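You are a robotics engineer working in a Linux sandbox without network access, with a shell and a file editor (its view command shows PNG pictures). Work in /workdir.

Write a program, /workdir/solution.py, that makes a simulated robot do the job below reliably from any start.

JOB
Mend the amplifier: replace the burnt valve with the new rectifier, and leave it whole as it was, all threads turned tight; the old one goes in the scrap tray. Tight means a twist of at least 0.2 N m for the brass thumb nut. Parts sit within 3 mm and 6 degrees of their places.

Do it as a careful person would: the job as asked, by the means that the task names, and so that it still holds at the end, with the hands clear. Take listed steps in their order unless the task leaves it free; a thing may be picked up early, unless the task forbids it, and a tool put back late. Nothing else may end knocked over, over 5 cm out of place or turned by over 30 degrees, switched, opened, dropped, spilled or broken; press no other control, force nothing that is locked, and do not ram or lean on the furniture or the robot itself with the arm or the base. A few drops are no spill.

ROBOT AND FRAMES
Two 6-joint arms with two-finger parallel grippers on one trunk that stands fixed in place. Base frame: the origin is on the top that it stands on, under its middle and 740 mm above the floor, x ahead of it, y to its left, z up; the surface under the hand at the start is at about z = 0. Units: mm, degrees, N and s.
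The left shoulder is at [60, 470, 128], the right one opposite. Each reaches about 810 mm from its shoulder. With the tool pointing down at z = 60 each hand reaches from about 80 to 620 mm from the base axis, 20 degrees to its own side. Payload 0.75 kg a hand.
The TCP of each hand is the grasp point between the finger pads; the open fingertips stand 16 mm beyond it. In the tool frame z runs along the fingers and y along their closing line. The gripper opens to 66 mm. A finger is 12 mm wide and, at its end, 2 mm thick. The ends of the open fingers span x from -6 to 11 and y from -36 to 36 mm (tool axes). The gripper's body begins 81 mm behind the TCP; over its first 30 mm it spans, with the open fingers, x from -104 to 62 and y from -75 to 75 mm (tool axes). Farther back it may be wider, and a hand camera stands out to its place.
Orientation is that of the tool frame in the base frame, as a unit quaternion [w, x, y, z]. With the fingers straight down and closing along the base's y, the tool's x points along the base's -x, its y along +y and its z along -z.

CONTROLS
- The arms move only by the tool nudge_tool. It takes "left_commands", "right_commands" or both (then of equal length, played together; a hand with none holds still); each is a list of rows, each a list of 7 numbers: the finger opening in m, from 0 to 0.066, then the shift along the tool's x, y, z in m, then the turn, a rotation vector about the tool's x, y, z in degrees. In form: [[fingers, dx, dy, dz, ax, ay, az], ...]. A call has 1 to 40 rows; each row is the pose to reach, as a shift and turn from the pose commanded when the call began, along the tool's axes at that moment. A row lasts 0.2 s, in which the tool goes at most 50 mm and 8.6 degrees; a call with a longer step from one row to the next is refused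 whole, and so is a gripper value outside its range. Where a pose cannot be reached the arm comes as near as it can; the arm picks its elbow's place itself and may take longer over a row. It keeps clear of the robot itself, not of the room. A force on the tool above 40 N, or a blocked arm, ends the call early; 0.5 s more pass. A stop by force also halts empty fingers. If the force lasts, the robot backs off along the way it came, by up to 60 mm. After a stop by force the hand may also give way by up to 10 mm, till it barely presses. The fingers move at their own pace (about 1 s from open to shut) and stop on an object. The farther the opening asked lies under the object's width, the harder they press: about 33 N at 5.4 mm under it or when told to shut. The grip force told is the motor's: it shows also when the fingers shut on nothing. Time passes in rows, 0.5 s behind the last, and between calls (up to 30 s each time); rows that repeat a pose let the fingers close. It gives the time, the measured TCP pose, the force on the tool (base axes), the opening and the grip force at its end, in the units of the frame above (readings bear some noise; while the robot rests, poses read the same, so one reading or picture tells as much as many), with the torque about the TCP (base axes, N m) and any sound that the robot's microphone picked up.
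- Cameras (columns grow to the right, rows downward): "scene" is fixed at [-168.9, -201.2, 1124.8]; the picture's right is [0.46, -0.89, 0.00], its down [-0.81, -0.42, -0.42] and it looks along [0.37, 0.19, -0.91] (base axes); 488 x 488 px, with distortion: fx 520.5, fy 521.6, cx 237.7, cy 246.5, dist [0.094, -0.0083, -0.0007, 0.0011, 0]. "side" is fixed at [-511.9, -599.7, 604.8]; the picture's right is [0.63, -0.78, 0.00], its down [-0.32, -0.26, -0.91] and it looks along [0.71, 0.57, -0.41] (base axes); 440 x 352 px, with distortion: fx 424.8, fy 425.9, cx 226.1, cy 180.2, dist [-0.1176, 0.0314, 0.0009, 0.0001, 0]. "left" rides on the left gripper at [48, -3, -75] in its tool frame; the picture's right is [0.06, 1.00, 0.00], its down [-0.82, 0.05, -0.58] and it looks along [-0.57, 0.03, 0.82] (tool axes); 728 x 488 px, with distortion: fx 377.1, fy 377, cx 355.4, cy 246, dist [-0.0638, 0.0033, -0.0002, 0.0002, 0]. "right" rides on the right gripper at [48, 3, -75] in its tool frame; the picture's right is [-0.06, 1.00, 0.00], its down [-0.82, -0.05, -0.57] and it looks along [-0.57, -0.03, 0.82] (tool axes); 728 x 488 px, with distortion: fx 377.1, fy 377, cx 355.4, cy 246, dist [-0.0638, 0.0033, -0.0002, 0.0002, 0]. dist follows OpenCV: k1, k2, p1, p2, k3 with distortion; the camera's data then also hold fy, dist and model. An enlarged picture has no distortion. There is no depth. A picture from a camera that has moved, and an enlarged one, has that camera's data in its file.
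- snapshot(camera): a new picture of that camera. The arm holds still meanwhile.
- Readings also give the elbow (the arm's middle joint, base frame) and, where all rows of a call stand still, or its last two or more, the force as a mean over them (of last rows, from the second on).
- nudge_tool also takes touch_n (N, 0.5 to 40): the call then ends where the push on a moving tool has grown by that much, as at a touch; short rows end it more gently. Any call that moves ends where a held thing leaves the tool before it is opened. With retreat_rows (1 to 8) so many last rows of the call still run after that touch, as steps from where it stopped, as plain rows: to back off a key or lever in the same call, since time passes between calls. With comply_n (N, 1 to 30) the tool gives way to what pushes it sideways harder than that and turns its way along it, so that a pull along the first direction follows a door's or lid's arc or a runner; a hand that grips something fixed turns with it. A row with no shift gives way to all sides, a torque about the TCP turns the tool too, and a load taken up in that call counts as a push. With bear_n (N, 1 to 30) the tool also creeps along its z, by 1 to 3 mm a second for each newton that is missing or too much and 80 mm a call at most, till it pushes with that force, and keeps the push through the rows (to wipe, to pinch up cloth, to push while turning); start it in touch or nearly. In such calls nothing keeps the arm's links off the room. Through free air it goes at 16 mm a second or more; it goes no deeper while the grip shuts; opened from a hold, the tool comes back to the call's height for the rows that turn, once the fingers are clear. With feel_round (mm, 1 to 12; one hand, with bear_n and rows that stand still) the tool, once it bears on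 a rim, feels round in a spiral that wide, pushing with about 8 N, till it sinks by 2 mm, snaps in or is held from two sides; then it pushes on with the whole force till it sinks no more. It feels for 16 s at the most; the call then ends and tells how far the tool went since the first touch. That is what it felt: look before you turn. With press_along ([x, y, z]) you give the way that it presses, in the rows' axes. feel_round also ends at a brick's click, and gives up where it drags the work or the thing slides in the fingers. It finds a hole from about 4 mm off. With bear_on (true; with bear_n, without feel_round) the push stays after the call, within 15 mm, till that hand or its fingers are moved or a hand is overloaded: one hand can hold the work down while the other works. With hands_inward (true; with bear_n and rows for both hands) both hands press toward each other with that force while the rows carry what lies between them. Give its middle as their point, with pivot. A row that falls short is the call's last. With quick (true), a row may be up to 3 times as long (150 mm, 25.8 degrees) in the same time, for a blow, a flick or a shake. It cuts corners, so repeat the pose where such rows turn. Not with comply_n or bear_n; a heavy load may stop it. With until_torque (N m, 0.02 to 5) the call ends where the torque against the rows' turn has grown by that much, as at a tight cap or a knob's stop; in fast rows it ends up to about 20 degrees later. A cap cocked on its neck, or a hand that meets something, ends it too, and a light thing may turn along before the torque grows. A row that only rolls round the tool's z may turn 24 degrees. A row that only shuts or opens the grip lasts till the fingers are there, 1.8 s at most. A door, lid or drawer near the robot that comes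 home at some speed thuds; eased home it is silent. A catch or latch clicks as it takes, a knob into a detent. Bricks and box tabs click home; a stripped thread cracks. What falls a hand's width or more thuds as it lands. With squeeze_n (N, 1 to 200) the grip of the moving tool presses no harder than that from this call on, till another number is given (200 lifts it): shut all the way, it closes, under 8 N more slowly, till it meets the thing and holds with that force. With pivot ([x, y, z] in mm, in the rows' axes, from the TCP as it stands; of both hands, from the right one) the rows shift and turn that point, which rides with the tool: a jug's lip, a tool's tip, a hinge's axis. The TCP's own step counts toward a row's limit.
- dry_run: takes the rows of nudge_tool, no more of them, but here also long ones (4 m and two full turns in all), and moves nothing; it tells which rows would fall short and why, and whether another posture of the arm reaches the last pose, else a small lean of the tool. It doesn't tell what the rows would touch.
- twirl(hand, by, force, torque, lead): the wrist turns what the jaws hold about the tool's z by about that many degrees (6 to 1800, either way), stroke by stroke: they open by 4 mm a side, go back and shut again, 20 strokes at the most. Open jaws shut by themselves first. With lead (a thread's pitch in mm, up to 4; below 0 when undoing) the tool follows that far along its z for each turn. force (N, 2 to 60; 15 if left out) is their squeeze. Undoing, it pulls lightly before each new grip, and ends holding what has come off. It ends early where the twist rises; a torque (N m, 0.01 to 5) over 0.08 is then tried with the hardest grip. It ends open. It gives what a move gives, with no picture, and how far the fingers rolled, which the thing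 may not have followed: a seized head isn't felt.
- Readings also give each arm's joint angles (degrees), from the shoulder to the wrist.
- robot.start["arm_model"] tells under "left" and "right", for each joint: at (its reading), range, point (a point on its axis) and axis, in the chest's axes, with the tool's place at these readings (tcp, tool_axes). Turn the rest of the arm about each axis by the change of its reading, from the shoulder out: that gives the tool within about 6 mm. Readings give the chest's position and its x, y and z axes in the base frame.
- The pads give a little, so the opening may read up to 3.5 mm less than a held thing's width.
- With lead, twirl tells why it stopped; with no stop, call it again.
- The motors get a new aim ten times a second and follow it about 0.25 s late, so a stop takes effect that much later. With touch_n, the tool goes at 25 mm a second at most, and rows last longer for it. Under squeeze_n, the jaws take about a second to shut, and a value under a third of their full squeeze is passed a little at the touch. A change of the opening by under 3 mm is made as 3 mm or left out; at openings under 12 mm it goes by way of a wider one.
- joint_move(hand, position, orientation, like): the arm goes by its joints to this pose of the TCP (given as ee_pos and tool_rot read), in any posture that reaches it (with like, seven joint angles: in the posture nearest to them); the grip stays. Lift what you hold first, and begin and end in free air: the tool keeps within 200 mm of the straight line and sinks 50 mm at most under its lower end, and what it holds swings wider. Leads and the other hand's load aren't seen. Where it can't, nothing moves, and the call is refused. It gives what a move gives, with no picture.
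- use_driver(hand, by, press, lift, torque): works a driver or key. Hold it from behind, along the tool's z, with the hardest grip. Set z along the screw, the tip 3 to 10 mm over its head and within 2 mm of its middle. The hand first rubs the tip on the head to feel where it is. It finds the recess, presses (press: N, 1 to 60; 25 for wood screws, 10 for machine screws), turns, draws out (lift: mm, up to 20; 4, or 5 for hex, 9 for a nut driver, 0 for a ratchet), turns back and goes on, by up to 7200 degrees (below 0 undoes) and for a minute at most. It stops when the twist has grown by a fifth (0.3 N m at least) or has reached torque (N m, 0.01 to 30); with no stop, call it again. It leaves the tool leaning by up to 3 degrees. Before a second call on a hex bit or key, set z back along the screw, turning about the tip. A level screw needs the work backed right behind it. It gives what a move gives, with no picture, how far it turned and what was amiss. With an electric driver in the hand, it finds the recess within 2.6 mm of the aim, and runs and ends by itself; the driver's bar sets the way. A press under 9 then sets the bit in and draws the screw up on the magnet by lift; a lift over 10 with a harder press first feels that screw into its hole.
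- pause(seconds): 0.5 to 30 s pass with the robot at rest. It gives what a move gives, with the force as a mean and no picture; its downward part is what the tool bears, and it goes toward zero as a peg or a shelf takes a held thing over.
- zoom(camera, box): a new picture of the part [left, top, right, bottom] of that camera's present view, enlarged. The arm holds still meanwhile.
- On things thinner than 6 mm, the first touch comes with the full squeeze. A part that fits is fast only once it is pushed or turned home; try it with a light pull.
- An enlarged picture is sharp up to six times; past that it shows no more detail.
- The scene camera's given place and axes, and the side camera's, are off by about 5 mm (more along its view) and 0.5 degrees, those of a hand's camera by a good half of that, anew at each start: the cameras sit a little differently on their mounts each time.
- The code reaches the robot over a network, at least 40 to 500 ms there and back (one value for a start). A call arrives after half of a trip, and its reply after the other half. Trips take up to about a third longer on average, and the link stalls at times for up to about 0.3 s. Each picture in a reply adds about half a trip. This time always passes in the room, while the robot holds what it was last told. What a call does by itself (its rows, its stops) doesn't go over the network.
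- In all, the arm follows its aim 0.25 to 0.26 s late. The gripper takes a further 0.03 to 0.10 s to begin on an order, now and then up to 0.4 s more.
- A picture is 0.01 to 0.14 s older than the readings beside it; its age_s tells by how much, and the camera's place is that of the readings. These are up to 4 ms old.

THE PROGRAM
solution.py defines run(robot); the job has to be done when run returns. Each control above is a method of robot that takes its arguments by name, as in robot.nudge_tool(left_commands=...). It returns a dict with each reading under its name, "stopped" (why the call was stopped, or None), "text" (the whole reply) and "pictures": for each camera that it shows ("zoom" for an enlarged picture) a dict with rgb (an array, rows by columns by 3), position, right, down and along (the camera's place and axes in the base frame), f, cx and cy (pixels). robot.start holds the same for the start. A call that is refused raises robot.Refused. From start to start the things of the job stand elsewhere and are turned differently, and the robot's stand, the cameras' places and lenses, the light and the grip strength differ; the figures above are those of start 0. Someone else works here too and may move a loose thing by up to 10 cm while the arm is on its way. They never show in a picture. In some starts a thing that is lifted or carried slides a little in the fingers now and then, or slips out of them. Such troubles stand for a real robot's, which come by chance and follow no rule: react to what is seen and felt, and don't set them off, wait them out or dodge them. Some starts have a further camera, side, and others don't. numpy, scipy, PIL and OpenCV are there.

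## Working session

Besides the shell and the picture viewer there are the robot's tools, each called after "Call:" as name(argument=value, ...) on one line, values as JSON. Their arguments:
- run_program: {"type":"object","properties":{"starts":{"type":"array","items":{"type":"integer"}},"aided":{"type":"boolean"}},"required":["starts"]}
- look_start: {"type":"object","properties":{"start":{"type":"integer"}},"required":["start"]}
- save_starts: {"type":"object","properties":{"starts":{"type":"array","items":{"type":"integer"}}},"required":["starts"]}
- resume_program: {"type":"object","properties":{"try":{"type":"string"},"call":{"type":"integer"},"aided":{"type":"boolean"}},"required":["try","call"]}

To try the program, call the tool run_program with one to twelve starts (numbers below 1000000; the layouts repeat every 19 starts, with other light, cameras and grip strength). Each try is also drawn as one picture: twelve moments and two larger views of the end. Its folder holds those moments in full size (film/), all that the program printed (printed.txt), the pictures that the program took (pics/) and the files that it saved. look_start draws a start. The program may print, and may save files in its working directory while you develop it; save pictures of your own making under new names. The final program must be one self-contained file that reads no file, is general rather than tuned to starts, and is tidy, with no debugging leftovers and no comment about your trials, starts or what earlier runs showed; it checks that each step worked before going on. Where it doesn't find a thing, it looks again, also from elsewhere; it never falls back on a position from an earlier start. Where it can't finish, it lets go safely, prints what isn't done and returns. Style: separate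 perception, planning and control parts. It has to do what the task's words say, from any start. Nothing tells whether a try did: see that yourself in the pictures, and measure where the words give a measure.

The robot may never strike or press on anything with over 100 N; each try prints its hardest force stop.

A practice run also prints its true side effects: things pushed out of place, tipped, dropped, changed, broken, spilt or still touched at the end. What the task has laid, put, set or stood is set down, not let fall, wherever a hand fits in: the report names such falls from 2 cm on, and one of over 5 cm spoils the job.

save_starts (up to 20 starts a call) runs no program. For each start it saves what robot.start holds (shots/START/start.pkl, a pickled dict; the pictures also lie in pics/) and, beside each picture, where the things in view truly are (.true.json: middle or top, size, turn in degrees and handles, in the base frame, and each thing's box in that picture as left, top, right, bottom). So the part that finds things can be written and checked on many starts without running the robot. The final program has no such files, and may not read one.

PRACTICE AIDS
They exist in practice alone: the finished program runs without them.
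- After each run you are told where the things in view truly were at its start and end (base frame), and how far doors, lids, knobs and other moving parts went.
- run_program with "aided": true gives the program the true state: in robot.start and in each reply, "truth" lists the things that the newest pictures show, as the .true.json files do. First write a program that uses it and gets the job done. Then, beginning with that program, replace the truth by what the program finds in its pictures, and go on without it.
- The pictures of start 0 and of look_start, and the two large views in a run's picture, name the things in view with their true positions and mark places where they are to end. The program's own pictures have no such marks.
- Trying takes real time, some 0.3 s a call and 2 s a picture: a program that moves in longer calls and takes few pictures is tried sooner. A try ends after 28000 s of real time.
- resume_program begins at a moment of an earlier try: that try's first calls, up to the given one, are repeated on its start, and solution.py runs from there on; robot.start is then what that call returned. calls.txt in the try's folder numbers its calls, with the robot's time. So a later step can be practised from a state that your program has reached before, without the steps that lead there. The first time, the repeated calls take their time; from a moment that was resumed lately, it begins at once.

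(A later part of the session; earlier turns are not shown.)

```bash
cd /workdir && cat src/00_head.py src/10_vision.py
```

```text
"""Replace the burnt rectifier valve of an amplifier with two soft, loosely calibrated arms.

Units are mm, degrees, N and N m.  Poses are 4 x 4 matrices.  Unless said otherwise they
are given in the bench frame: it is fixed to the amplifier, with its origin on the mat
under the middle socket, x toward the transformers, y along the valves and z up.
"""
import contextlib
import copy
import itertools

import cv2
import numpy as np
from scipy.spatial.transform import Rotation


class Trouble(Exception):
    """A step that could not be done."""


def needed(found, what):
    if found is None:
        raise Trouble(f"found no {what}")
    return found


# ======================================================================================
# Geometry
# ======================================================================================

EX, EY, EZ = np.eye(3)


def unit(v):
    v = np.asarray(v, float)
    return v / (np.linalg.norm(v, axis=-1, keepdims=True) + 1e-12)


def turn(vector):
    """The rotation matrix of a rotation vector."""
    return cv2.Rodrigues(np.radians(np.asarray(vector, float)))[0]


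def turn_vector(matrix):
    return np.degrees(Rotation.from_matrix(matrix).as_rotvec())


def pose(place=(0, 0, 0), axes=None):
    T = np.eye(4)
    T[:3, 3] = place
    if axes is not None:
        T[:3, :3] = axes
    return T


def step(x):
    """The pose of a shift and a rotation vector."""
    return pose(x[:3], turn(x[3:6]))


def step_of(T):
    return np.r_[T[:3, 3], turn_vector(T[:3, :3])]


def inverse(T):
    return pose(-T[:3, :3].T @ T[:3, 3], T[:3, :3].T)


def carry(T, points):
    return np.asarray(points, float) @ T[:3, :3].T + T[:3, 3]


def shifted(T, by):
    return pose(by) @ T


def spin(angle):
    return pose(axes=turn([0, 0, angle]))


def difference(goal, now):
    """Shift and turn from one pose to another, along the axes they are given in."""
    return np.r_[goal[:3, 3] - now[:3, 3], turn_vector(goal[:3, :3] @ now[:3, :3].T)]


def blend(a, b, share):
    d = difference(b, a) * share
    return pose(a[:3, 3] + d[:3], turn(d[3:]) @ a[:3, :3])


def heading(angle):
    return np.array([np.cos(np.radians(angle)), np.sin(np.radians(angle)), 0.0])


def bearing(v):
    return float(np.degrees(np.arctan2(v[1], v[0])))


def wrap(angle, period=360.0):
    return (angle + period / 2) % period - period / 2


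def angle_between(a, b):
    return float(np.degrees(np.arccos(np.clip(unit(a) @ unit(b), -1, 1))))


def angle_about(axis, a, b):
    """The turn about an axis that takes the direction a nearest to b."""
    return float(np.degrees(np.arctan2(axis @ np.cross(a, b), a @ b - (a @ axis) * (b @ axis))))


def level(T):
    """The pose stood upright."""
    return pose(T[:3, 3]) @ spin(bearing(T[:3, 0]))


def box_points(box, spacing=20.0):
    """Points all over the faces of a box."""
    ticks = [np.linspace(a, b, int(np.ceil((b - a) / spacing)) + 1) for a, b in zip(*box)]
    points = np.stack(np.meshgrid(*ticks, indexing="ij"), -1).reshape(-1, 3)
    return points[((points == box[0]) | (points == box[1])).any(1)]


def disc_points(radius, count=12):
    """Points on the rim of a level disc, half way in, and in its middle."""
    rim = np.array([heading(a) for a in np.arange(count) * 360.0 / count]) * radius
    return np.vstack([rim, rim / 2, np.zeros(3)])


def grid_points(middle, reach, spacing):
    """Points of a grid on the mat within `reach` of a point, the nearest first."""
    ticks = np.arange(-(reach // spacing), reach // spacing + 1) * spacing
    points = sorted(((x, y, 0.0) for x in ticks for y in ticks if np.hypot(x, y) <= reach), key=np.linalg.norm)
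    return np.array(points) + [middle[0], middle[1], 0]


def hand_pose(place, facing, lean=0.0):
    """Fingers down and the hand camera looking toward the bearing `facing`.

    With a positive lean the fingertips point ahead, along that bearing.
    """
    return pose(place, turn([0, 0, facing]) @ turn([0, 180 - lean, 0]))


# ======================================================================================
# Perception: cameras and the fit of edge models to pictures
# ======================================================================================

class View:
    """A picture with its lens and its camera's pose; `blind` masks what hides the scene."""

    def __init__(self, picture):
        self.image = np.asarray(picture["rgb"], np.float32)
        self.height, self.width = self.image.shape[:2]
        u, _, v = np.linalg.svd(np.array([picture[k] for k in ("right", "down", "along")], float).T)
        self.pose = pose(picture["position"], u @ v)
        self.focal = np.array([picture["f"], picture.get("fy") or picture["f"]], float)
        self.centre = np.array([picture["cx"], picture["cy"]], float)
        dist = picture.get("dist")
        self.dist = np.zeros(5) if dist is None else np.asarray(dist, float)
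        self.blind = np.zeros((self.height, self.width), bool)

    @property
    def eye(self):
        return self.pose[:3, 3]

    def at(self, new_pose):
        view = copy.copy(self)
        view.pose = new_pose
        return view

    def unmasked(self):
        view = copy.copy(self)
        view.blind = np.zeros_like(self.blind)
        return view

    def depth(self, points):
        return (np.asarray(points, float) - self.eye) @ self.pose[:3, 2]

    def pixels(self, points):
        d = (np.asarray(points, float) - self.eye) @ self.pose[:3, :3]
        z = np.maximum(d[..., 2], 1.0)
        x, y = d[..., 0] / z, d[..., 1] / z
        k1, k2, p1, p2 = self.dist[:4]
        r2 = np.minimum(x * x + y * y, 2.0)
        gain = 1 + k1 * r2 + k2 * r2 * r2
        bent = np.stack([x * gain + 2 * p1 * x * y + p2 * (r2 + 2 * x * x),
                         y * gain + 2 * p2 * x * y + p1 * (r2 + 2 * y * y)], -1)
        return bent * self.focal + self.centre

    def rays(self, pixels):
        flat = (np.asarray(pixels, float) - self.centre) / self.focal
        flat = cv2.undistortPoints(flat.reshape(-1, 1, 2), np.eye(3), self.dist).reshape(flat.shape)
        return unit(np.concatenate([flat, np.ones(flat.shape[:-1] + (1,))], -1) @ self.pose[:3, :3].T)

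    def on_level(self, pixels, z):
        """Where the rays of these pixels meet the level z."""
        rays = self.rays(pixels)
        return self.eye + rays * ((z - self.eye[2]) / np.minimum(rays[..., 2], -1e-3))[..., None]

    def shows(self, points, margin=4):
        u = self.pixels(points)
        inside = ((u[..., 0] > margin) & (u[..., 0] < self.width - 1 - margin) & (u[..., 1] > margin)
                  & (u[..., 1] < self.height - 1 - margin) & (self.depth(points) > 20))
        column = np.clip(u[..., 0], 0, self.width - 1).astype(int)
        row = np.clip(u[..., 1], 0, self.height - 1).astype(int)
        return inside & ~self.blind[row, column]

    def outline(self, points, grow=0):
        """A mask of the convex hull of these points in the picture."""
        mask = np.zeros((self.height, self.width), np.uint8)
        hull = cv2.convexHull(np.clip(self.pixels(points), -2e4, 2e4).astype(np.int32))
        cv2.fillConvexPoly(mask, hull, 1)
        if grow:
            cv2.polylines(mask, [hull], True, 1, 2 * int(grow) + 1)
        return mask > 0

    def without(self, points, grow=4):
        """The view with the convex hull of these points masked."""
        view = copy.copy(self)
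        view.blind = self.blind | self.outline(points, grow)
        return view

    def colours(self, points):
        return sample(self.image, self.pixels(points))

    def mask(self, *colours):
        """The pixels that have one of these colours: ranges of hue, saturation and value."""
        hue, saturation, value = cv2.split(cv2.cvtColor(cv2.blur(self.image, (3, 3)) / 255, cv2.COLOR_RGB2HSV))
        mask = np.zeros(hue.shape, bool)
        for (h0, h1), (s0, s1), (v0, v1) in colours:
            mask |= (((hue - h0) % 360 <= h1 - h0) & (saturation >= s0) & (saturation <= s1)
                     & (value >= v0) & (value <= v1))
        return mask & ~self.blind

    def painted(self, *colours):
        """The view in black and white: white where it has one of these colours."""
        view = copy.copy(self)
        view.image = cv2.blur(np.dstack([self.mask(*colours).astype(np.float32) * 255] * 3), (3, 3))
        return view

    def patches(self, colours, z, areas):
        """The middles, on the level z, of the patches of these colours whose size in mm2 is within `areas`."""
        mask = cv2.morphologyEx(self.mask(*colours).astype(np.uint8), cv2.MORPH_CLOSE, np.ones((5, 5), np.uint8))
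        _, _, stats, middles = cv2.connectedComponentsWithStats(mask)
        if len(middles) < 2:
            return []
        points = self.on_level(middles[1:], z)
        sizes = stats[1:, cv2.CC_STAT_AREA] * (self.depth(points) / self.focal[0]) ** 2
        return list(points[(sizes > areas[0]) & (sizes < areas[1]) & (self.depth(points) < 620)])


def sample(image, pixels):
    flat = np.asarray(pixels, np.float32).reshape(-1, 2)
    count = len(flat)
    flat = np.vstack([flat, np.zeros((-count % 1024, 2), np.float32)]).reshape(-1, 1024, 2)
    values = cv2.remap(image, flat, None, cv2.INTER_LINEAR, borderMode=cv2.BORDER_REPLICATE)
    return values.reshape((-1,) + image.shape[2:])[:count].reshape(np.shape(pixels)[:-1] + image.shape[2:])


# An edge model is an array with a row for each sample: its point, the edge's direction, the
# outward normal and a polarity (1: darker inside, -1: lighter inside, 0: either).

def edge_rows(points, along, outward, polarity):
    points = np.asarray(points, float)
    return np.c_[points, np.broadcast_to(along, points.shape), np.broadcast_to(outward, points.shape),
                 np.full(len(points), float(polarity))]


def line_edges(a, b, outward, polarity, count):
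    a, b = np.asarray(a, float), np.asarray(b, float)
    shares = (np.arange(count)[:, None] + 0.5) / count
    return edge_rows(a + shares * (b - a), unit(b - a), outward, polarity)


def ring_edges(centre, radius, polarity=0, count=24):
    out = np.array([heading(a) for a in np.arange(count) * 360.0 / count])
    return edge_rows(np.asarray(centre, float) + radius * out, np.cross(EZ, out), out, polarity)


def flank_edges(centre, radius, z0, z1, eye, polarity=0, count=8):
    """The two outlines of an upright cylinder."""
    centre = np.array([centre[0], centre[1], 0.0])
    toward = (eye - centre) * [1, 1, 0]
    spread = np.degrees(np.arccos(min(radius / (np.linalg.norm(toward) + 1e-9), 1.0)))
    rows = []
    for sign in (-1, 1):
        out = heading(bearing(toward) + sign * spread)
        foot = centre + radius * out
        rows.append(line_edges(foot + z0 * EZ, foot + z1 * EZ, out, polarity, count))
    return np.vstack(rows)


def box_edges(box, eye, polarity=0, rounding=0.0, spacing=4.0, creases=False):
    """The outline of a box as seen from `eye`, and its near edges if `creases`."""
    corners = np.array(box, float)
    rows = [np.zeros((0, 10))]
    for axis in range(3):
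        a, b = [i for i in range(3) if i != axis]
        length = corners[1, axis] - corners[0, axis] - 2 * rounding - 2
        count = int(length / spacing)
        for side_a, side_b in ((0, 0), (0, 1), (1, 0), (1, 1)):
            na, nb = np.eye(3)[a] * (2 * side_a - 1), np.eye(3)[b] * (2 * side_b - 1)
            start = np.zeros(3)
            start[[axis, a, b]] = corners[0, axis] + rounding + 1, corners[side_a, a], corners[side_b, b]
            facing = int((eye - start) @ na > 0) + int((eye - start) @ nb > 0)
            if count < 1 or facing == 0 or (facing == 2 and not creases):
                continue
            out = unit(na + nb if facing == 2 else np.cross(np.eye(3)[axis], eye - start))
            out *= np.sign(out @ (na + nb))
            if nb[2] >= 0:
                start += rounding * (out - na - nb)
            rows.append(line_edges(start, start + length * np.eye(3)[axis], out, polarity * (facing == 1), count))
    return np.vstack(rows)


def behind(points, eye, boxes, margin=0.8):
    """Which points are hidden from the eye by one of the boxes."""
    hidden = np.zeros(len(points), bool)
    sight = eye - points
    sight = np.where(abs(sight) < 1e-9, 1e-9, sight)
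    for low, high in boxes:
        t0, t1 = (np.add(low, margin) - points) / sight, (np.subtract(high, margin) - points) / sight
        enter, leave = np.minimum(t0, t1).max(1), np.maximum(t0, t1).min(1)
        hidden |= (enter < leave) & (leave > 0) & (enter < 1)
    return hidden


def edge_normals(view, rows):
    """The pixels of edge samples, and their outward normals in the picture."""
    pixels = view.pixels(rows[:, :3])
    along = unit(view.pixels(rows[:, :3] + 0.1 * rows[:, 3:6]) - pixels)
    normals = np.c_[along[:, 1], -along[:, 0]]
    outward = view.pixels(rows[:, :3] + 0.1 * rows[:, 6:9]) - pixels
    return pixels, normals * np.where((outward * normals).sum(1) < 0, -1, 1)[:, None]


def seen_edges(view, model, T):
    """The samples of a model at pose T that a view shows, with their pixels and normals."""
    local = view.at(inverse(T) @ view.pose)
    rows, boxes = model(local.eye)
    rows = rows[local.shows(rows[:, :3]) & ~behind(rows[:, :3], local.eye, boxes)]
    return (rows,) + edge_normals(local, rows)


def nearest_edges(image, pixels, normals, polarity, reach):
    """How far along each normal the likeliest edge lies, and a weight for its contrast."""
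    offsets = np.arange(-reach - 1, reach + 1.01)
    along = np.c_[-normals[:, 1], normals[:, 0]]
    line = pixels[:, None] + offsets[None, :, None] * normals[:, None]
    profile = sum(sample(image, line + k * along[:, None]) for k in (-1.5, 0, 1.5)) / 3
    slope, offsets = (profile[:, 2:] - profile[:, :-2]) / 2, offsets[1:-1]
    size = np.where(polarity[:, None] * slope.mean(2) < 0, 0, np.sqrt((slope ** 2).mean(2)))
    contrast = size / np.sqrt(profile[:, 1:-1].mean(2) + 12)
    peak = np.zeros(size.shape, bool)
    peak[:, 1:-1] = (size[:, 1:-1] >= size[:, :-2]) & (size[:, 1:-1] > size[:, 2:])
    merit = peak * np.minimum(contrast, 1 + 0.2 * contrast) * np.exp(-0.5 * (offsets / (0.8 * reach)) ** 2)
    n, i = np.arange(len(pixels)), merit.argmax(1).clip(1, len(offsets) - 2)
    before, top, after = size[n, i - 1], size[n, i], size[n, i + 1]
    fine = np.clip(0.5 * (before - after) / np.minimum(before - 2 * top + after, -1e-6), -0.5, 0.5)
    return offsets[i] + fine, peak[n, i] * np.clip((contrast[n, i] - 0.15) / 0.4, 0, 1)


class Fit:
    """Parameters that lay a model on pictures; `support` is the share of samples on an edge."""

    def __init__(self, x, cov, support=0.0, count=0):
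        self.x, self.cov, self.support, self.count = x, cov, support, count

    def good(self, support=0.55, count=25):
        return self.support >= support and self.count >= count


def fit_edges(views, model, place, spread, reaches, start=None):
    """Find x so that the model at the pose place(x) lies on the edges of the views.

    `spread` holds the standard deviations (or the covariance) of x about zero, and
    `reaches` how many pixels far each round looks.
    """
    spread = np.asarray(spread, float)
    prior = np.linalg.inv(spread) if spread.ndim == 2 else np.diag(spread ** -2.0)
    x = np.zeros(len(prior)) if start is None else np.array(start, float)
    for reach in reaches:
        found = []
        for view in views:
            rows, pixels, normals = seen_edges(view, model, place(x))
            if len(rows):
                offsets, weights = nearest_edges(view.image, pixels, normals, rows[:, 9], reach)
                found.append((view, rows[:, :3], pixels + offsets[:, None] * normals, normals, weights))
        if not found:
            return Fit(x, np.linalg.inv(prior))

        def misses(x):
            T = place(x)
            return np.concatenate([((goal - view.pixels(carry(T, points))) * normals).sum(1)
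                                   for view, points, goal, normals, _ in found])

        weights, scale = np.concatenate([f[4] for f in found]), max(0.5, reach / 5)
        for _ in range(3):
            miss = misses(x)
            slopes = np.stack([(miss - misses(x + 0.01 * e)) / 0.01 for e in np.eye(len(x))], 1)
            w = weights / (scale ** 2 + miss ** 2) / 4
            normal = slopes.T @ (slopes * w[:, None]) + prior
            x = x + np.linalg.solve(normal, slopes.T @ (w * miss) - prior @ x)
    on_edge = (abs(misses(x)) < max(1.0, reaches[-1] / 3)) & (weights > 0.3)
    return Fit(x, np.linalg.inv(normal), float(on_edge.mean()), int(on_edge.sum()))


class Slopes:
    """Smoothed colour gradients of a view, to score many placements of a model at once."""

    def __init__(self, view, blur):
        self.view = view
        smooth = cv2.GaussianBlur(np.sqrt(view.image + 8), (0, 0), blur) * (blur / 2.5)
        self.gx, self.gy = cv2.Sobel(smooth, -1, 1, 0) / 8, cv2.Sobel(smooth, -1, 0, 1) / 8
        for g in (self.gx, self.gy):
            g[view.blind] = 0
            g[[0, -1]] = 0
            g[:, [0, -1]] = 0

    def score(self, pixels, normals, polarity):
        column = np.clip(pixels[..., 0] + 0.5, 0, self.view.width - 1).astype(int)
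        row = np.clip(pixels[..., 1] + 0.5, 0, self.view.height - 1).astype(int)
        gx, gy = self.gx[row, column], self.gy[row, column]
        nx, ny = normals[:, 0, None].astype(np.float32), normals[:, 1, None].astype(np.float32)
        across, along = gx * nx + gy * ny, gx * ny - gy * nx
        size = np.sqrt((across ** 2).mean(-1)) * (across.mean(-1) * polarity >= 0)
        return np.clip((size - 2 * np.sqrt((along ** 2).mean(-1))) / 0.15, 0, 1).mean(-1)


def search_camera_turn(view, model, span=10.0, roll=8.0):
    """The turn of a camera, about its own axes, that best lays a model on its picture."""
    rows, _, normals = seen_edges(view, model, np.eye(4))
    if len(rows) < 20:
        return np.zeros(3)
    every = len(rows) // 200 + 1
    rows, normals = rows[::every], normals[::every]
    slopes, local = Slopes(view, 2.5), view.at(np.eye(4))
    points = carry(inverse(view.pose), rows[:, :3])
    tilts = np.arange(-span, span + 0.01, np.degrees(4 / view.focal[0]))
    best = (-1.0, np.zeros(3))
    for twist in np.arange(-roll, roll + 0.01, 2.0):
        turns = np.array([(a, b, twist) for a in tilts for b in tilts])
        moved = points @ Rotation.from_rotvec(np.radians(turns)).as_matrix()
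        scores = slopes.score(local.pixels(moved), normals, rows[:, 9])
        if scores.max() > best[0]:
            best = (scores.max(), turns[scores.argmax()])
    return best[1]


def refit(views, model, guess, spread, reach=20, finest=2):
    """The pose near a guess that lays the model on the views, and its fit."""
    reaches = [r for r in (30, 20, 12, 8, 5, 3, 2) if finest <= r <= reach]
    fit = fit_edges(views, model, lambda x: guess @ step(x), np.maximum(spread, 0.01), reaches)
    return guess @ step(fit.x), fit


def search_places(views, model, middle, span, yaws, spacing):
    """Poses of a model on the level of `middle` that suit the views, the likeliest first."""
    ticks = [np.arange(-half, half + 0.01, spacing) for half in span]
    shifts = np.stack(np.meshgrid(*ticks, [0.0], indexing="ij"), -1).reshape(-1, 3) + middle
    cells = np.round((shifts - middle) / 160).astype(int) @ [1, 100, 0]
    scores = np.zeros((len(yaws), len(shifts)))
    for view in views:
        slopes = Slopes(view, np.clip(0.6 * spacing * view.focal[0] / np.linalg.norm(view.eye - middle), 1, 8))
        for (i, yaw), cell in itertools.product(enumerate(yaws), np.unique(cells)):
            near = shifts[cells == cell]
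            local = view.at(inverse(pose(near.mean(0)) @ spin(yaw)) @ view.pose)
            rows, boxes = model(local.eye)
            rows = rows[~behind(rows[:, :3], local.eye, boxes)]
            rows = rows[::len(rows) // 120 + 1]
            normals = edge_normals(local, rows)[1]
            points = carry(spin(yaw), rows[:, :3]) + near[:, None]
            scores[i, cells == cell] += slopes.score(view.pixels(points), normals, rows[:, 9])
    while scores.max() > 0:
        i, j = np.unravel_index(scores.argmax(), scores.shape)
        yield pose(shifts[j]) @ spin(yaws[i])
        scores[np.ix_(abs(yaws - yaws[i]) < 15, np.linalg.norm(shifts - shifts[j], axis=1) < 4 * spacing)] = 0


def search_shift(view, model, guess, reach):
    """The guess shifted sideways, by up to `reach`, to where the model suits the view best."""
    rows, _, normals = seen_edges(view, model, guess)
    if not len(rows):
        return guess
    shifts = grid_points((0, 0), reach, 1.0)
    scores = Slopes(view, 3.0).score(view.pixels(carry(guess, rows[:, :3]) + shifts[:, None]), normals, rows[:, 9])
    return shifted(guess, shifts[scores.argmax()])


def find_outline(views, model, middle, span, yaws, count):
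    """The pose of a model that stands on the level of `middle` within `span` of it, or None."""
    found = [refit(views, model, guess, [10, 10, 2, 0.5, 0.5, 6], 20, 8)
             for guess in itertools.islice(search_places(views, model, middle, span, yaws, 8), 3)]
    found = [(fit.count, level(T)) for T, fit in found if fit.good(0.7, count)]
    return max(found, key=lambda pair: pair[0])[1] if found else None
```

```bash
cd /workdir && cat src/20_models.py src/30_find.py
```

```text
# ======================================================================================
# Perception: the shapes of the things
# ======================================================================================

DECK_Z = 50.0
STUD_Y = 112.0
NUT_RADIUS, NUT_HEIGHT = 13.0, 13.0
HUB_RADIUS, NUT_HUB = 7.0, 4.0  # a nut stands on a short hub
NUT_SEAT_Z, THREAD_TOP, STUD_TOP = 53.0, 59.0, 62.0
CHASSIS = ((-45, -140, 8), (125, 140, DECK_Z))
CAGE = ((-26.8, -74.7, DECK_Z), (26.8, 74.7, 156))
FLANGES = [((-16, -126.8, DECK_Z), (16, -74.7, 53)), ((-16, 74.7, DECK_Z), (16, 126.8, 53))]
CORES = [((78.2, -112.8, DECK_Z), (105.9, -37.1, 112)), ((78.2, 37.1, DECK_Z), (105.9, 112.8, 112))]
BELLS = [((66, -107, 49), (119, -43, 107)), ((66, 43, 49), (119, 107, 107))]
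CAPACITOR = ((79, -16, DECK_Z), (111, 16, 108))
SOCKET_Y, SOCKET_Z = 46.0, 64.0
SOCKETS = [((-16, y - 16, DECK_Z), (16, y + 16, SOCKET_Z)) for y in (-SOCKET_Y, 0, SOCKET_Y)]

# A valve's frame has its origin between the pin tips, z toward the dome and its stripe at -x.
PIN_LENGTH, BASE_TOP, SHOULDER, VALVE_LENGTH = 12.0, 36.0, 80.0, 94.0
BASE_RADIUS, GLASS_RADIUS = 15.0, 14.5

TRAY, TRAY_FLOOR = ((-55, -75, 0), (55, 75, 30)), 4.0
TRAY_WALLS = [((-55, -75, 0), (-51, 75, 30)), ((51, -75, 0), (55, 75, 30)),
              ((-55, -75, 0), (55, -71, 30)), ((-55, 71, 0), (55, 75, 30))]
STAND = ((-35, -35, 0), (35, 35, 18))
# The leaflet's frame has its origin in the middle of its foot; its face leans back.
LEAFLET, LEAFLET_LEAN = ((0, -210, 0), (120, 210, 300)), pose(axes=turn([0, 28, 0]))

# Colours as ranges of hue, saturation and value.
MAT = (130, 205), (0.16, 1), (0.06, 1)
RED = (-14, 13), (0.45, 1), (0.12, 1)
BROWN = (9, 31), (0.38, 1), (0.12, 1)
RUST = (11, 23), (0.6, 1), (0.15, 1)
DIM_BROWN = (-20, 48), (0.3, 1), (0.03, 1)
GREY = (0, 360), (0, 0.2), (0.18, 1)
BEIGE = (15, 115), (0, 0.42), (0.18, 1)
WOOD = (24, 46), (0.33, 1), (0.2, 1)
BRASS = (26, 100), (0.42, 1), (0.05, 1)
GLARE = (0, 360), (0, 1), (0.96, 1)
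PAPER = (0, 110), (0, 0.3), (0.4, 1)


def seated_valve(socket):
    return pose((0, socket * SOCKET_Y, SOCKET_Z - PIN_LENGTH))


def on_stud(end, z):
    return pose((0, end * STUD_Y, z))


def ground(point):
    """The height of what a thing at this place would lie on."""
    (x0, y0, _), (x1, y1, _) = CHASSIS
    return DECK_Z if x0 < point[0] < x1 and y0 < point[1] < y1 else 0.0


def cage_model(eye):
    rows = [box_edges(CAGE, eye, 1, spacing=3)]
    for flange in FLANGES:
        edges = box_edges(flange, eye, 1, spacing=2)
        rows.append(edges[abs(edges[:, 1]) > CAGE[1][1] + 1])
    return np.vstack(rows), [CAGE] + FLANGES


def flange_model(eye):
    """The top face of the cage's left flange, with its hole."""
    corners = np.array([(-16, 75, 53), (-16, 127, 53), (16, 127, 53), (16, 75, 53)])
    rows = [ring_edges((0, STUD_Y, 53), 4.25, 0, 32)]
    for a, b, out in zip(corners, np.roll(corners, -1, 0), (-EX, EY, EX, -EY)):
        rows.append(line_edges(a, b, out, -1 if out @ (eye - a) > 0 or out[1] < 0 else 0, 20))
    return np.vstack(rows), [CAGE]


def held_cage_model(eye):
    """The edges of a cage that its shadow, right beneath it, is not mistaken for."""
    body = box_edges(CAGE, eye, 1, spacing=3)
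    return np.vstack([body[body[:, 2] > DECK_Z + 4], flange_model(eye)[0]]), [CAGE] + FLANGES


def box_model(box):
    """A box that is lighter than what is around it."""
    return lambda eye: (box_edges(box, eye, -1), [])


def leaflet_model(eye):
    half = LEAFLET[1][1]
    rows = [line_edges((0, -half, 0), (0, half, 0), -EX, -1, 60)]
    for end in (-1, 1):
        rows.append(line_edges((0, end * half, 0), carry(LEAFLET_LEAN, (0, end * half, 170)), end * EY, -1, 24))
    return np.vstack(rows), []


def nut_model(eye):
    """A thumb nut whose hub stands at the origin: from above its top's rim and its bore, else all of it."""
    if unit(eye)[2] < 0.6:
        return whole_nut_model(eye)
    top = NUT_HEIGHT * EZ
    return np.vstack([ring_edges(top, NUT_RADIUS - 0.35, 0, 48), ring_edges(top, 3.2, 1, 24)]), []


def whole_nut_model(eye):
    rows = []
    for radius, z0, z1, count in ((NUT_RADIUS - 0.35, NUT_HUB, NUT_HEIGHT, 36), (HUB_RADIUS, 0, NUT_HUB, 20)):
        rows.append(flank_edges((0, 0), radius, z0 + 0.5, z1 - 0.5, eye, 0, int((z1 - z0) * np.hypot(*unit(eye)[:2]))))
        for z, end in ((z0, -1), (z1, 1)):
            ring = ring_edges(z * EZ, radius, 0, count)
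            sight = unit(eye - ring[:, :3])
            facing = (ring[:, 6:9] * sight).sum(1) > 0.2
            rows.append(ring[facing | ((end * sight[:, 2] > 0.1) & (radius > HUB_RADIUS or end < 0))])
    if abs(unit(eye)[2]) > 0.25:
        rows.append(ring_edges(NUT_HEIGHT * (eye[2] > 0) * EZ, 3.2, 1, 24))
    rows = np.vstack(rows)
    sight = eye - rows[:, :3]
    crossing = rows[:, :2] + sight[:, :2] * ((NUT_HUB - rows[:, 2]) / sight[:, 2])[:, None]
    hidden = (eye[2] > NUT_HUB) & (np.linalg.norm(crossing, axis=1) < NUT_RADIUS - 1)
    return rows[~hidden | (rows[:, 2] > NUT_HUB)], []


def base_model(eye):
    """A valve's base: its flanks, and its two rims as far as they show."""
    rows = [flank_edges((0, 0), BASE_RADIUS, PIN_LENGTH + 1, BASE_TOP - 1, eye, 0, 12)]
    for z in (PIN_LENGTH, BASE_TOP):
        rim = ring_edges((0, 0, z), BASE_RADIUS, 0, 60)
        rows.append(rim[(rim[:, 6:9] * unit(eye - rim[:, :3])).sum(1) > 0.05])
    return np.vstack(rows), []


def valve_model(eye):
    """A valve's base, the flanks of its glass and the outline of its dome."""
    middle = SHOULDER * EZ
    sight = unit(eye - middle)
    near = GLASS_RADIUS / np.linalg.norm(eye - middle)
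    side = unit(np.cross(sight, EZ))
    around = np.array([turn(sight * angle) @ side for angle in range(0, 360, 10)])
    out = around * np.sqrt(max(1 - near ** 2, 0)) + near * sight
    dome = edge_rows(middle + GLASS_RADIUS * out, np.cross(sight, around), out, 0)
    glass = flank_edges((0, 0), GLASS_RADIUS, BASE_TOP + 4, SHOULDER, eye, 0, 14)
    return np.vstack([base_model(eye)[0], glass, dome[out[:, 2] > 0]]), []


class Amplifier:
    """The amplifier with the parts that are on it at present."""

    def __init__(self):
        self.cage = np.eye(4)
        self.nuts = {1: NUT_SEAT_Z, -1: NUT_SEAT_Z}
        self.valves = {-1, 0, 1}

    def __call__(self, eye):
        rows = [box_edges(CHASSIS, eye, 0, 2.0, 5.0, True), ring_edges((95, 0, 109.6), 16.4)]
        rows += [box_edges(core, eye, 1) for core in CORES]
        boxes = [((-44, -139, 0), (124, 139, 49.5)), CAPACITOR] + CORES + BELLS
        if self.cage is not None:
            edges, solids = cage_model(eye)
            rows.append(np.c_[carry(self.cage, edges[:, :3]), edges[:, 3:]])
            boxes += solids
        else:
            rows += [box_edges(socket, eye, 0, 0.0, 2.0, True) for socket in SOCKETS]
            boxes += SOCKETS + [((-14, k * SOCKET_Y - 14, SOCKET_Z), (14, k * SOCKET_Y + 14, 143)) for k in self.valves]
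        for end, z in self.nuts.items():
            boxes.append(((-13, end * STUD_Y - 13, z), (13, end * STUD_Y + 13, z + NUT_HEIGHT)))
        return np.vstack(rows), boxes


def finger_model(opening):
    """The outlines of both fingers that a hand camera sees, in the tool frame."""
    rows = []
    for sign in (-1, 1):
        def at(x, y, z):
            return np.array([x, sign * (y + opening / 2), z])
        inward = -sign * EY
        rows += [line_edges(at(8.4, 0, 16), at(0.6, -0.08, 16), inward, 1, 8),
                 line_edges(at(-1.4, 0.05, 14.8), at(-21.6, 5.7, -40), inward, 1, 25),
                 line_edges(at(9.6, 0.1, 15.3), at(16.5, 15.9, -20), EX, 1, 20)]
    rows = np.vstack(rows)
    return lambda eye: (rows, [])


def finger_hulls(opening):
    blade = [(10.5, 0, 16), (-1, 0, 16), (-1, 2, 16), (10, 2, 16), (-22, 5, -40), (-21, 24, -40),
             (21, 24, -40), (23, 2, -42)]
    root = [(23, 2, -42), (33, 2, -53), (35, 28, -56), (21, 24, -40), (-22, 5, -40), (-27, 6, -56),
            (-27, 28, -56), (20, 2, -62), (20, 28, -62)]
    return [(np.array(part, float) + [0, opening / 2, 0]) * [1, sign, 1]
            for part in (blade, root) for sign in (-1, 1)]



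# ======================================================================================
# Perception: finding the things
# ======================================================================================

def find_amplifier(views):
    """The bench frame in the base frame, as fixed cameras show it; None if they do not."""
    amplifier, found = Amplifier(), []
    for view in views:
        guesses = search_places([view], amplifier, np.array([220.0, 0, 0]), (200, 240), np.arange(-40.0, 41, 5), 8)
        for guess in itertools.islice(guesses, 4):
            fit = fit_edges([view], amplifier, lambda x: guess @ step(x), [15, 15, 3, 0.5, 0.5, 4], (6, 4, 3, 2))
            if fit.good(0.62, 200):
                found.append(step_of(guess @ step(fit.x)))
                break
    return step(np.mean(found, 0) * [1, 1, 0, 0, 0, 1]) if found else None


def find_leaflet(view):
    """The pose of the leaflet's face, or None."""
    foot = find_outline([view.painted(PAPER)], leaflet_model, np.array([200.0, 250, 0]), (130, 260),
                        np.arange(-30.0, 31, 5), 50)
    return None if foot is None else foot @ LEAFLET_LEAN


def find_held_cage(wholes, closes, guess):
    """The pose of the cage over the amplifier, from whole views and enlarged ones of its flange; or None."""
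    alone = [refit([view], flange_model, search_shift(view, flange_model, guess, 18), [2, 2, 2, 1, 1, 1], 8, 3)
             for view in closes]
    if not all(fit.good(0.55) for _, fit in alone):
        return None
    hole = np.array([0, STUD_Y, FLANGES[1][1][2]])
    across = [np.eye(3) - np.outer(ray, ray) for ray in
              (unit(carry(T, hole) - view.eye) for (T, _), view in zip(alone, closes))]
    normal = sum(across) + 0.003 * np.eye(3)
    shift = np.linalg.solve(normal, sum(A @ (view.eye - carry(guess, hole)) for A, view in zip(across, closes)))
    T, fit = refit(wholes + closes, held_cage_model, shifted(guess, shift), [3, 3, 3, 2, 1, 1], 8)
    return T if fit.good(0.55, 150) else None


def share_of(view, colours, points):
    """The share of these points at which the view has one of the colours."""
    return float(sample(view.mask(*colours).astype(np.float32), view.pixels(points)).mean())


def valve_skin(view, valve, z0, z1):
    """Points on the side of a valve that faces the camera."""
    toward = bearing(carry(inverse(valve), view.eye))
    return carry(valve, [heading(toward + a) * GLASS_RADIUS + z * EZ
                         for a in range(-60, 61, 10) for z in np.linspace(z0, z1, 8)])


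def dome_skin(view, valve):
    """Points on the part of a valve's dome that faces the camera."""
    middle = carry(valve, SHOULDER * EZ)
    out = np.array([unit(heading(a) + rise * EZ) for a in range(0, 360, 15) for rise in (0, 0.2, 0.5, 1, 2)])
    out = out @ valve[:3, :3].T
    facing = out @ unit(view.eye - middle)
    return middle + 0.9 * GLASS_RADIUS * out[facing >= min(0.3, facing.max())]


def find_burnt_socket(view):
    """Which socket holds the valve whose dome is chalk white, not silver; None if that is not plain."""
    evenness = {}
    for socket in (-1, 0, 1):
        points = dome_skin(view, seated_valve(socket))
        if view.shows(points).mean() < 0.6:
            return None
        dull, bright = np.percentile(view.colours(points[view.shows(points)]).mean(1), [15, 97])
        evenness[socket] = dull / bright
    second, first = sorted(evenness.values())[-2:]
    return max(evenness, key=evenness.get) if first > max(0.55, second + 0.12) else None


def stripe_bearing(view, valve):
    """The bearing, in the valve's frame, of the yellow stripe on its base; None if it does not show."""
    local = view.at(inverse(valve) @ view.pose)
    angles = bearing(local.eye) + np.arange(-68.0, 68.1)
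    around = np.array([heading(a) for a in angles]) * (BASE_RADIUS + 0.3)
    points = around[:, None] + np.linspace(PIN_LENGTH + 5, BASE_TOP - 5, 12)[:, None] * EZ
    if local.shows(points).mean() < 0.9:
        return None
    red, green, blue = np.moveaxis(local.colours(points), -1, 0)
    yellow = np.median((np.minimum(red, green) - blue) / (red + green + blue + 10), axis=1)
    yellow -= np.median(yellow)
    peak = yellow.argmax()
    band = np.flatnonzero((yellow > yellow[peak] / 2) & (abs(np.arange(len(angles)) - peak) < 22))
    if yellow[peak] < 0.08 or not 6 <= len(band) <= 30 or band[0] == 0 or band[-1] == len(angles) - 1:
        return None
    return float(wrap(angles[band].mean()))


class Mat:
    """Where the mat has been seen bare."""

    def __init__(self):
        self.views = []

    def add(self, view):
        self.views.append(view.painted(MAT))

    def bare(self, points):
        seen = np.zeros(np.shape(points)[:-1], bool)
        for view in self.views:
            seen |= view.shows(points) & (view.colours(points)[..., 0] > 200)
        return seen


class Part:
    """A loose thing with its last known pose; it is `lost` while that is in doubt.

    Its shape is made of boxes, rounded sideways by `radius`.  `width` is what the fingers
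    read when they hold it.  Each kind has `find`, which gives its pose in a view, or None.
    A `twin` is another part that looks like it.
    """

    def __init__(self, name, model, boxes, radius=0.0, width=None):
        self.name, self.model, self.boxes, self.radius, self.width = name, model, boxes, radius, width
        core = np.vstack([box_points(box, 26) for box in boxes])
        self.points = np.vstack([core + rim for rim in disc_points(radius, 8)[:8]]) if radius else core
        self.centre = (self.points.min(0) + self.points.max(0)) / 2
        self.pose, self.lost, self.twin = None, True, None

    @property
    def middle(self):
        return carry(self.pose, self.centre)

    @property
    def upright(self):
        return self.pose[2, 2] > 0.9

    def stays(self, view):
        """Whether a view has the part where it was."""
        T, fit = refit([view], self.model, self.pose, [3, 3, 3, 1, 1, 1], 12)
        return fit.good(0.5, 20) and np.linalg.norm((carry(T, self.centre) - self.middle)[:2]) < 3.5

    def is_twin(self, T):
        size = np.ptp(self.points, axis=0).max()
        return self.twin.pose is not None and np.linalg.norm(carry(T, self.centre) - self.twin.middle) < 0.7 * size


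class Box(Part):
    """A plain box of certain colours that stands on the mat."""

    def __init__(self, name, box, colours, walls=None):
        super().__init__(name, box_model(box), walls or [box])
        self.colours, self.size = colours, np.subtract(box[1], box[0])

    def find(self, view):
        x, y, z = self.size
        places = view.patches(self.colours, z / 2, (0.3 * x * y, 1.9 * x * y))
        for place in places + ([] if self.pose is None else [self.middle]):
            T = find_outline([view.painted(*self.colours)], self.model, place * [1, 1, 0], (y / 3, y / 3),
                             np.arange(-90.0, 90, 6), 0.25 * (x + y))
            if T is not None:
                return T
        return None

    def stays(self, view):
        """Whether a view, which may show only a part of the box, has it where it was."""
        low, high = self.points.min(0), self.points.max(0)
        outer, inner = (view.outline(carry(self.pose, box_points((low - rim, high + rim)))) & ~view.blind
                        for rim in np.array([(8, 8, 0), (-8, -8, 0)]))
        wrong = (view.mask(*self.colours) & ~outer) | (view.mask(MAT) & inner)
        return wrong.sum() < 0.03 * inner.sum()


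class Cage(Part):
    """The valve cage; its frame is the bench frame when it is in its place."""

    def __init__(self):
        super().__init__("valve cage", cage_model, [CAGE] + FLANGES, width=53.4)

    def find(self, view):
        last = level(self.pose)
        guesses = [self.pose, shifted(last, (ground(last[:3, 3]) - DECK_Z - last[2, 3]) * EZ)]
        for guess in itertools.chain(guesses, self.elsewhere(view)):
            T, fit = refit([view], self.model, guess, [6, 6, 4, 1.5, 1.5, 4])
            if fit.good(0.7, 70):
                return T
        return None

    def elsewhere(self, view):
        ahead = view.on_level((view.width / 2, view.height / 3), 0.0)
        yaws = bearing(self.pose[:3, 0]) + np.arange(-85.0, 86, 5)
        yield from itertools.islice(search_places([view], self.model, ahead - DECK_Z * EZ, (160, 160), yaws, 8), 3)


class Nut(Part):
    """A brass thumb nut.  It may lie on its hub, on its top or on its rim."""

    def __init__(self, name):
        super().__init__(name, nut_model, [((0, 0, 0), (0, 0, NUT_HEIGHT))], NUT_RADIUS, 23.3)

    def find(self, view):
        brass, found = view.mask(BRASS, GLARE), []
        hulls = [np.vstack([disc_points(radius)[:12] + z * EZ for z in (z0, z1)])
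                 for radius, z0, z1 in ((NUT_RADIUS, NUT_HUB, NUT_HEIGHT), (HUB_RADIUS, 0, NUT_HUB))]

        def overlap(T):
            shape = np.any([view.outline(carry(T, hull)) for hull in hulls], 0) & ~view.blind
            around = view.outline(carry(T, self.centre) + box_points(((-18,) * 3, (18,) * 3), 36))
            return (shape & brass).sum() / max((shape | (brass & around)).sum(), 1)

        places = [self.middle] + [place for z in (0.0, DECK_Z) for place in view.patches(
            [BRASS, GLARE], z + 9, (150, 1100)) if ground(place) == z]
        for place in places:
            high, low, middle = (view.on_level(view.pixels(place), ground(place) + z) for z in (8, 5, NUT_RADIUS))
            on_rim = sorted((lying_pose(middle, heading(a), 8) for a in range(0, 360, 15)), key=overlap)[-6:]
            for guess in [pose(high - 8 * EZ), pose(low + 8 * EZ, turn(180 * EX))] + on_rim:
                spread = [4, 4, 3, 0, 0, 0] if abs(guess[2, 2]) > 0.5 else [4, 1, 4, 0, 8, 0]
                T, fit = refit([view], whole_nut_model, guess, spread, 12)
                if fit.good(0.45, 25) and overlap(T) > 0.5 and self.rests(view, T) and not self.is_twin(T):
                    as_it_was = not self.lost and T[:3, 2] @ self.pose[:3, 2] > 0.9
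                    way = np.linalg.norm(T[:3, 3] - self.pose[:3, 3])
                    found.append((fit.support + overlap(T) + 0.08 * as_it_was - way / 1000, T))
        return max(found, key=lambda pair: pair[0])[1] if found else None

    def rests(self, view, T):
        """Whether a pose lies on the amplifier's deck, on the mat or in the tray."""
        middle = carry(T, self.centre)
        if ground(middle):
            return abs(middle[2] - 12 - DECK_Z) < 12
        return share_of(view, [MAT, RED], middle * [1, 1, 0] + disc_points(NUT_RADIUS + 12)[:12]) > 0.4


class Valve(Part):
    """A valve with a brown base and a light dome; it is `keyed` while its pose also tells where its stripe is."""

    def __init__(self, name):
        super().__init__(name, valve_model, [((0, 0, 0), (0, 0, VALVE_LENGTH))], BASE_RADIUS, 26.7)
        self.keyed = False

    def fitted(self, view, guess):
        return refit([view], self.model, guess, [5, 5, 2, 0.5, 0.5, 0] if guess[2, 2] > 0.9 else [5, 5, 5, 5, 5, 0])

    def find(self, view):
        if self.pose is not None:
            T, fit = self.fitted(view, self.pose)
            base = share_of(view, [DIM_BROWN], valve_skin(view, T, PIN_LENGTH + 3, BASE_TOP - 3))
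            if fit.good(0.68, 45) or (fit.good(0.52, 35) and base > 0.5):
                return T
        self.keyed = False
        return self.find_anew(view)

    def find_anew(self, view):
        slopes = Slopes(view, 2.0)
        brown, light, wood = (view.mask(*c).astype(np.float32) for c in ([DIM_BROWN], [GREY, BEIGE], [WOOD]))

        def merit(T):
            rows, pixels, normals = seen_edges(view, self.model, T)
            if len(rows) < 60:
                return -1.0
            base, dome, glass = (sample(mask, view.pixels(points)).mean() for mask, points in (
                (brown, valve_skin(view, T, PIN_LENGTH + 3, BASE_TOP - 3)), (light, dome_skin(view, T)),
                (wood, valve_skin(view, T, BASE_TOP + 25, SHOULDER))))
            return slopes.score(pixels, normals, rows[:, 9]) + min(base, 0.4 + dome) - glass

        def plausible(T):
            middle = carry(T, self.centre)
            if (self.is_twin(T) or behind(middle[None], view.eye, [CHASSIS])[0] or view.depth(middle) > 520
                    or view.shows(carry(T, self.points)).mean() < 0.8):
                return False
            return ground(middle) or share_of(view, [MAT, RED], middle * [1, 1, 0] + disc_points(55)[:12]) > 0.15

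        guesses = []
        for z, colour in itertools.product((0.0, DECK_Z), (BROWN, RUST)):
            for base in view.patches([colour], z + BASE_RADIUS, (150, 1300)):
                if ground(base) == z:
                    guesses += sorted((lying_valve(base, d) for d in range(0, 360, 8)), key=merit)[-3:]
        for base in view.patches([DIM_BROWN], 24, (100, 1300)):
            away = unit((base - view.eye) * [1, 1, 0])
            if not behind(base[None], view.eye, [CHASSIS])[0]:
                guesses.append(max((pose(base + by * away - 24 * EZ) for by in range(0, 18, 3)), key=merit))
        found = [self.fitted(view, self.fitted(view, guess)[0]) for guess in sorted(guesses, key=merit)[-6:]]
        found = [(fit.support + merit(T), T) for T, fit in found if fit.good(0.65, 55) and plausible(T)]
        return max([(1.7, None)] + found, key=lambda pair: pair[0])[1]


def lying_pose(point, axis, along):
    """The pose of a round thing that lies along an axis, with its point at the height `along` there."""
    side = unit(np.cross(axis, EZ))
    return pose(point - along * axis, np.c_[side, np.cross(axis, side), axis])


def lying_valve(base, direction):
    """The pose of a valve that lies with the middle of its base there and its dome toward a bearing."""
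    return lying_pose(base, unit(heading(direction) - 0.03 * EZ), (PIN_LENGTH + BASE_TOP) / 2)
```

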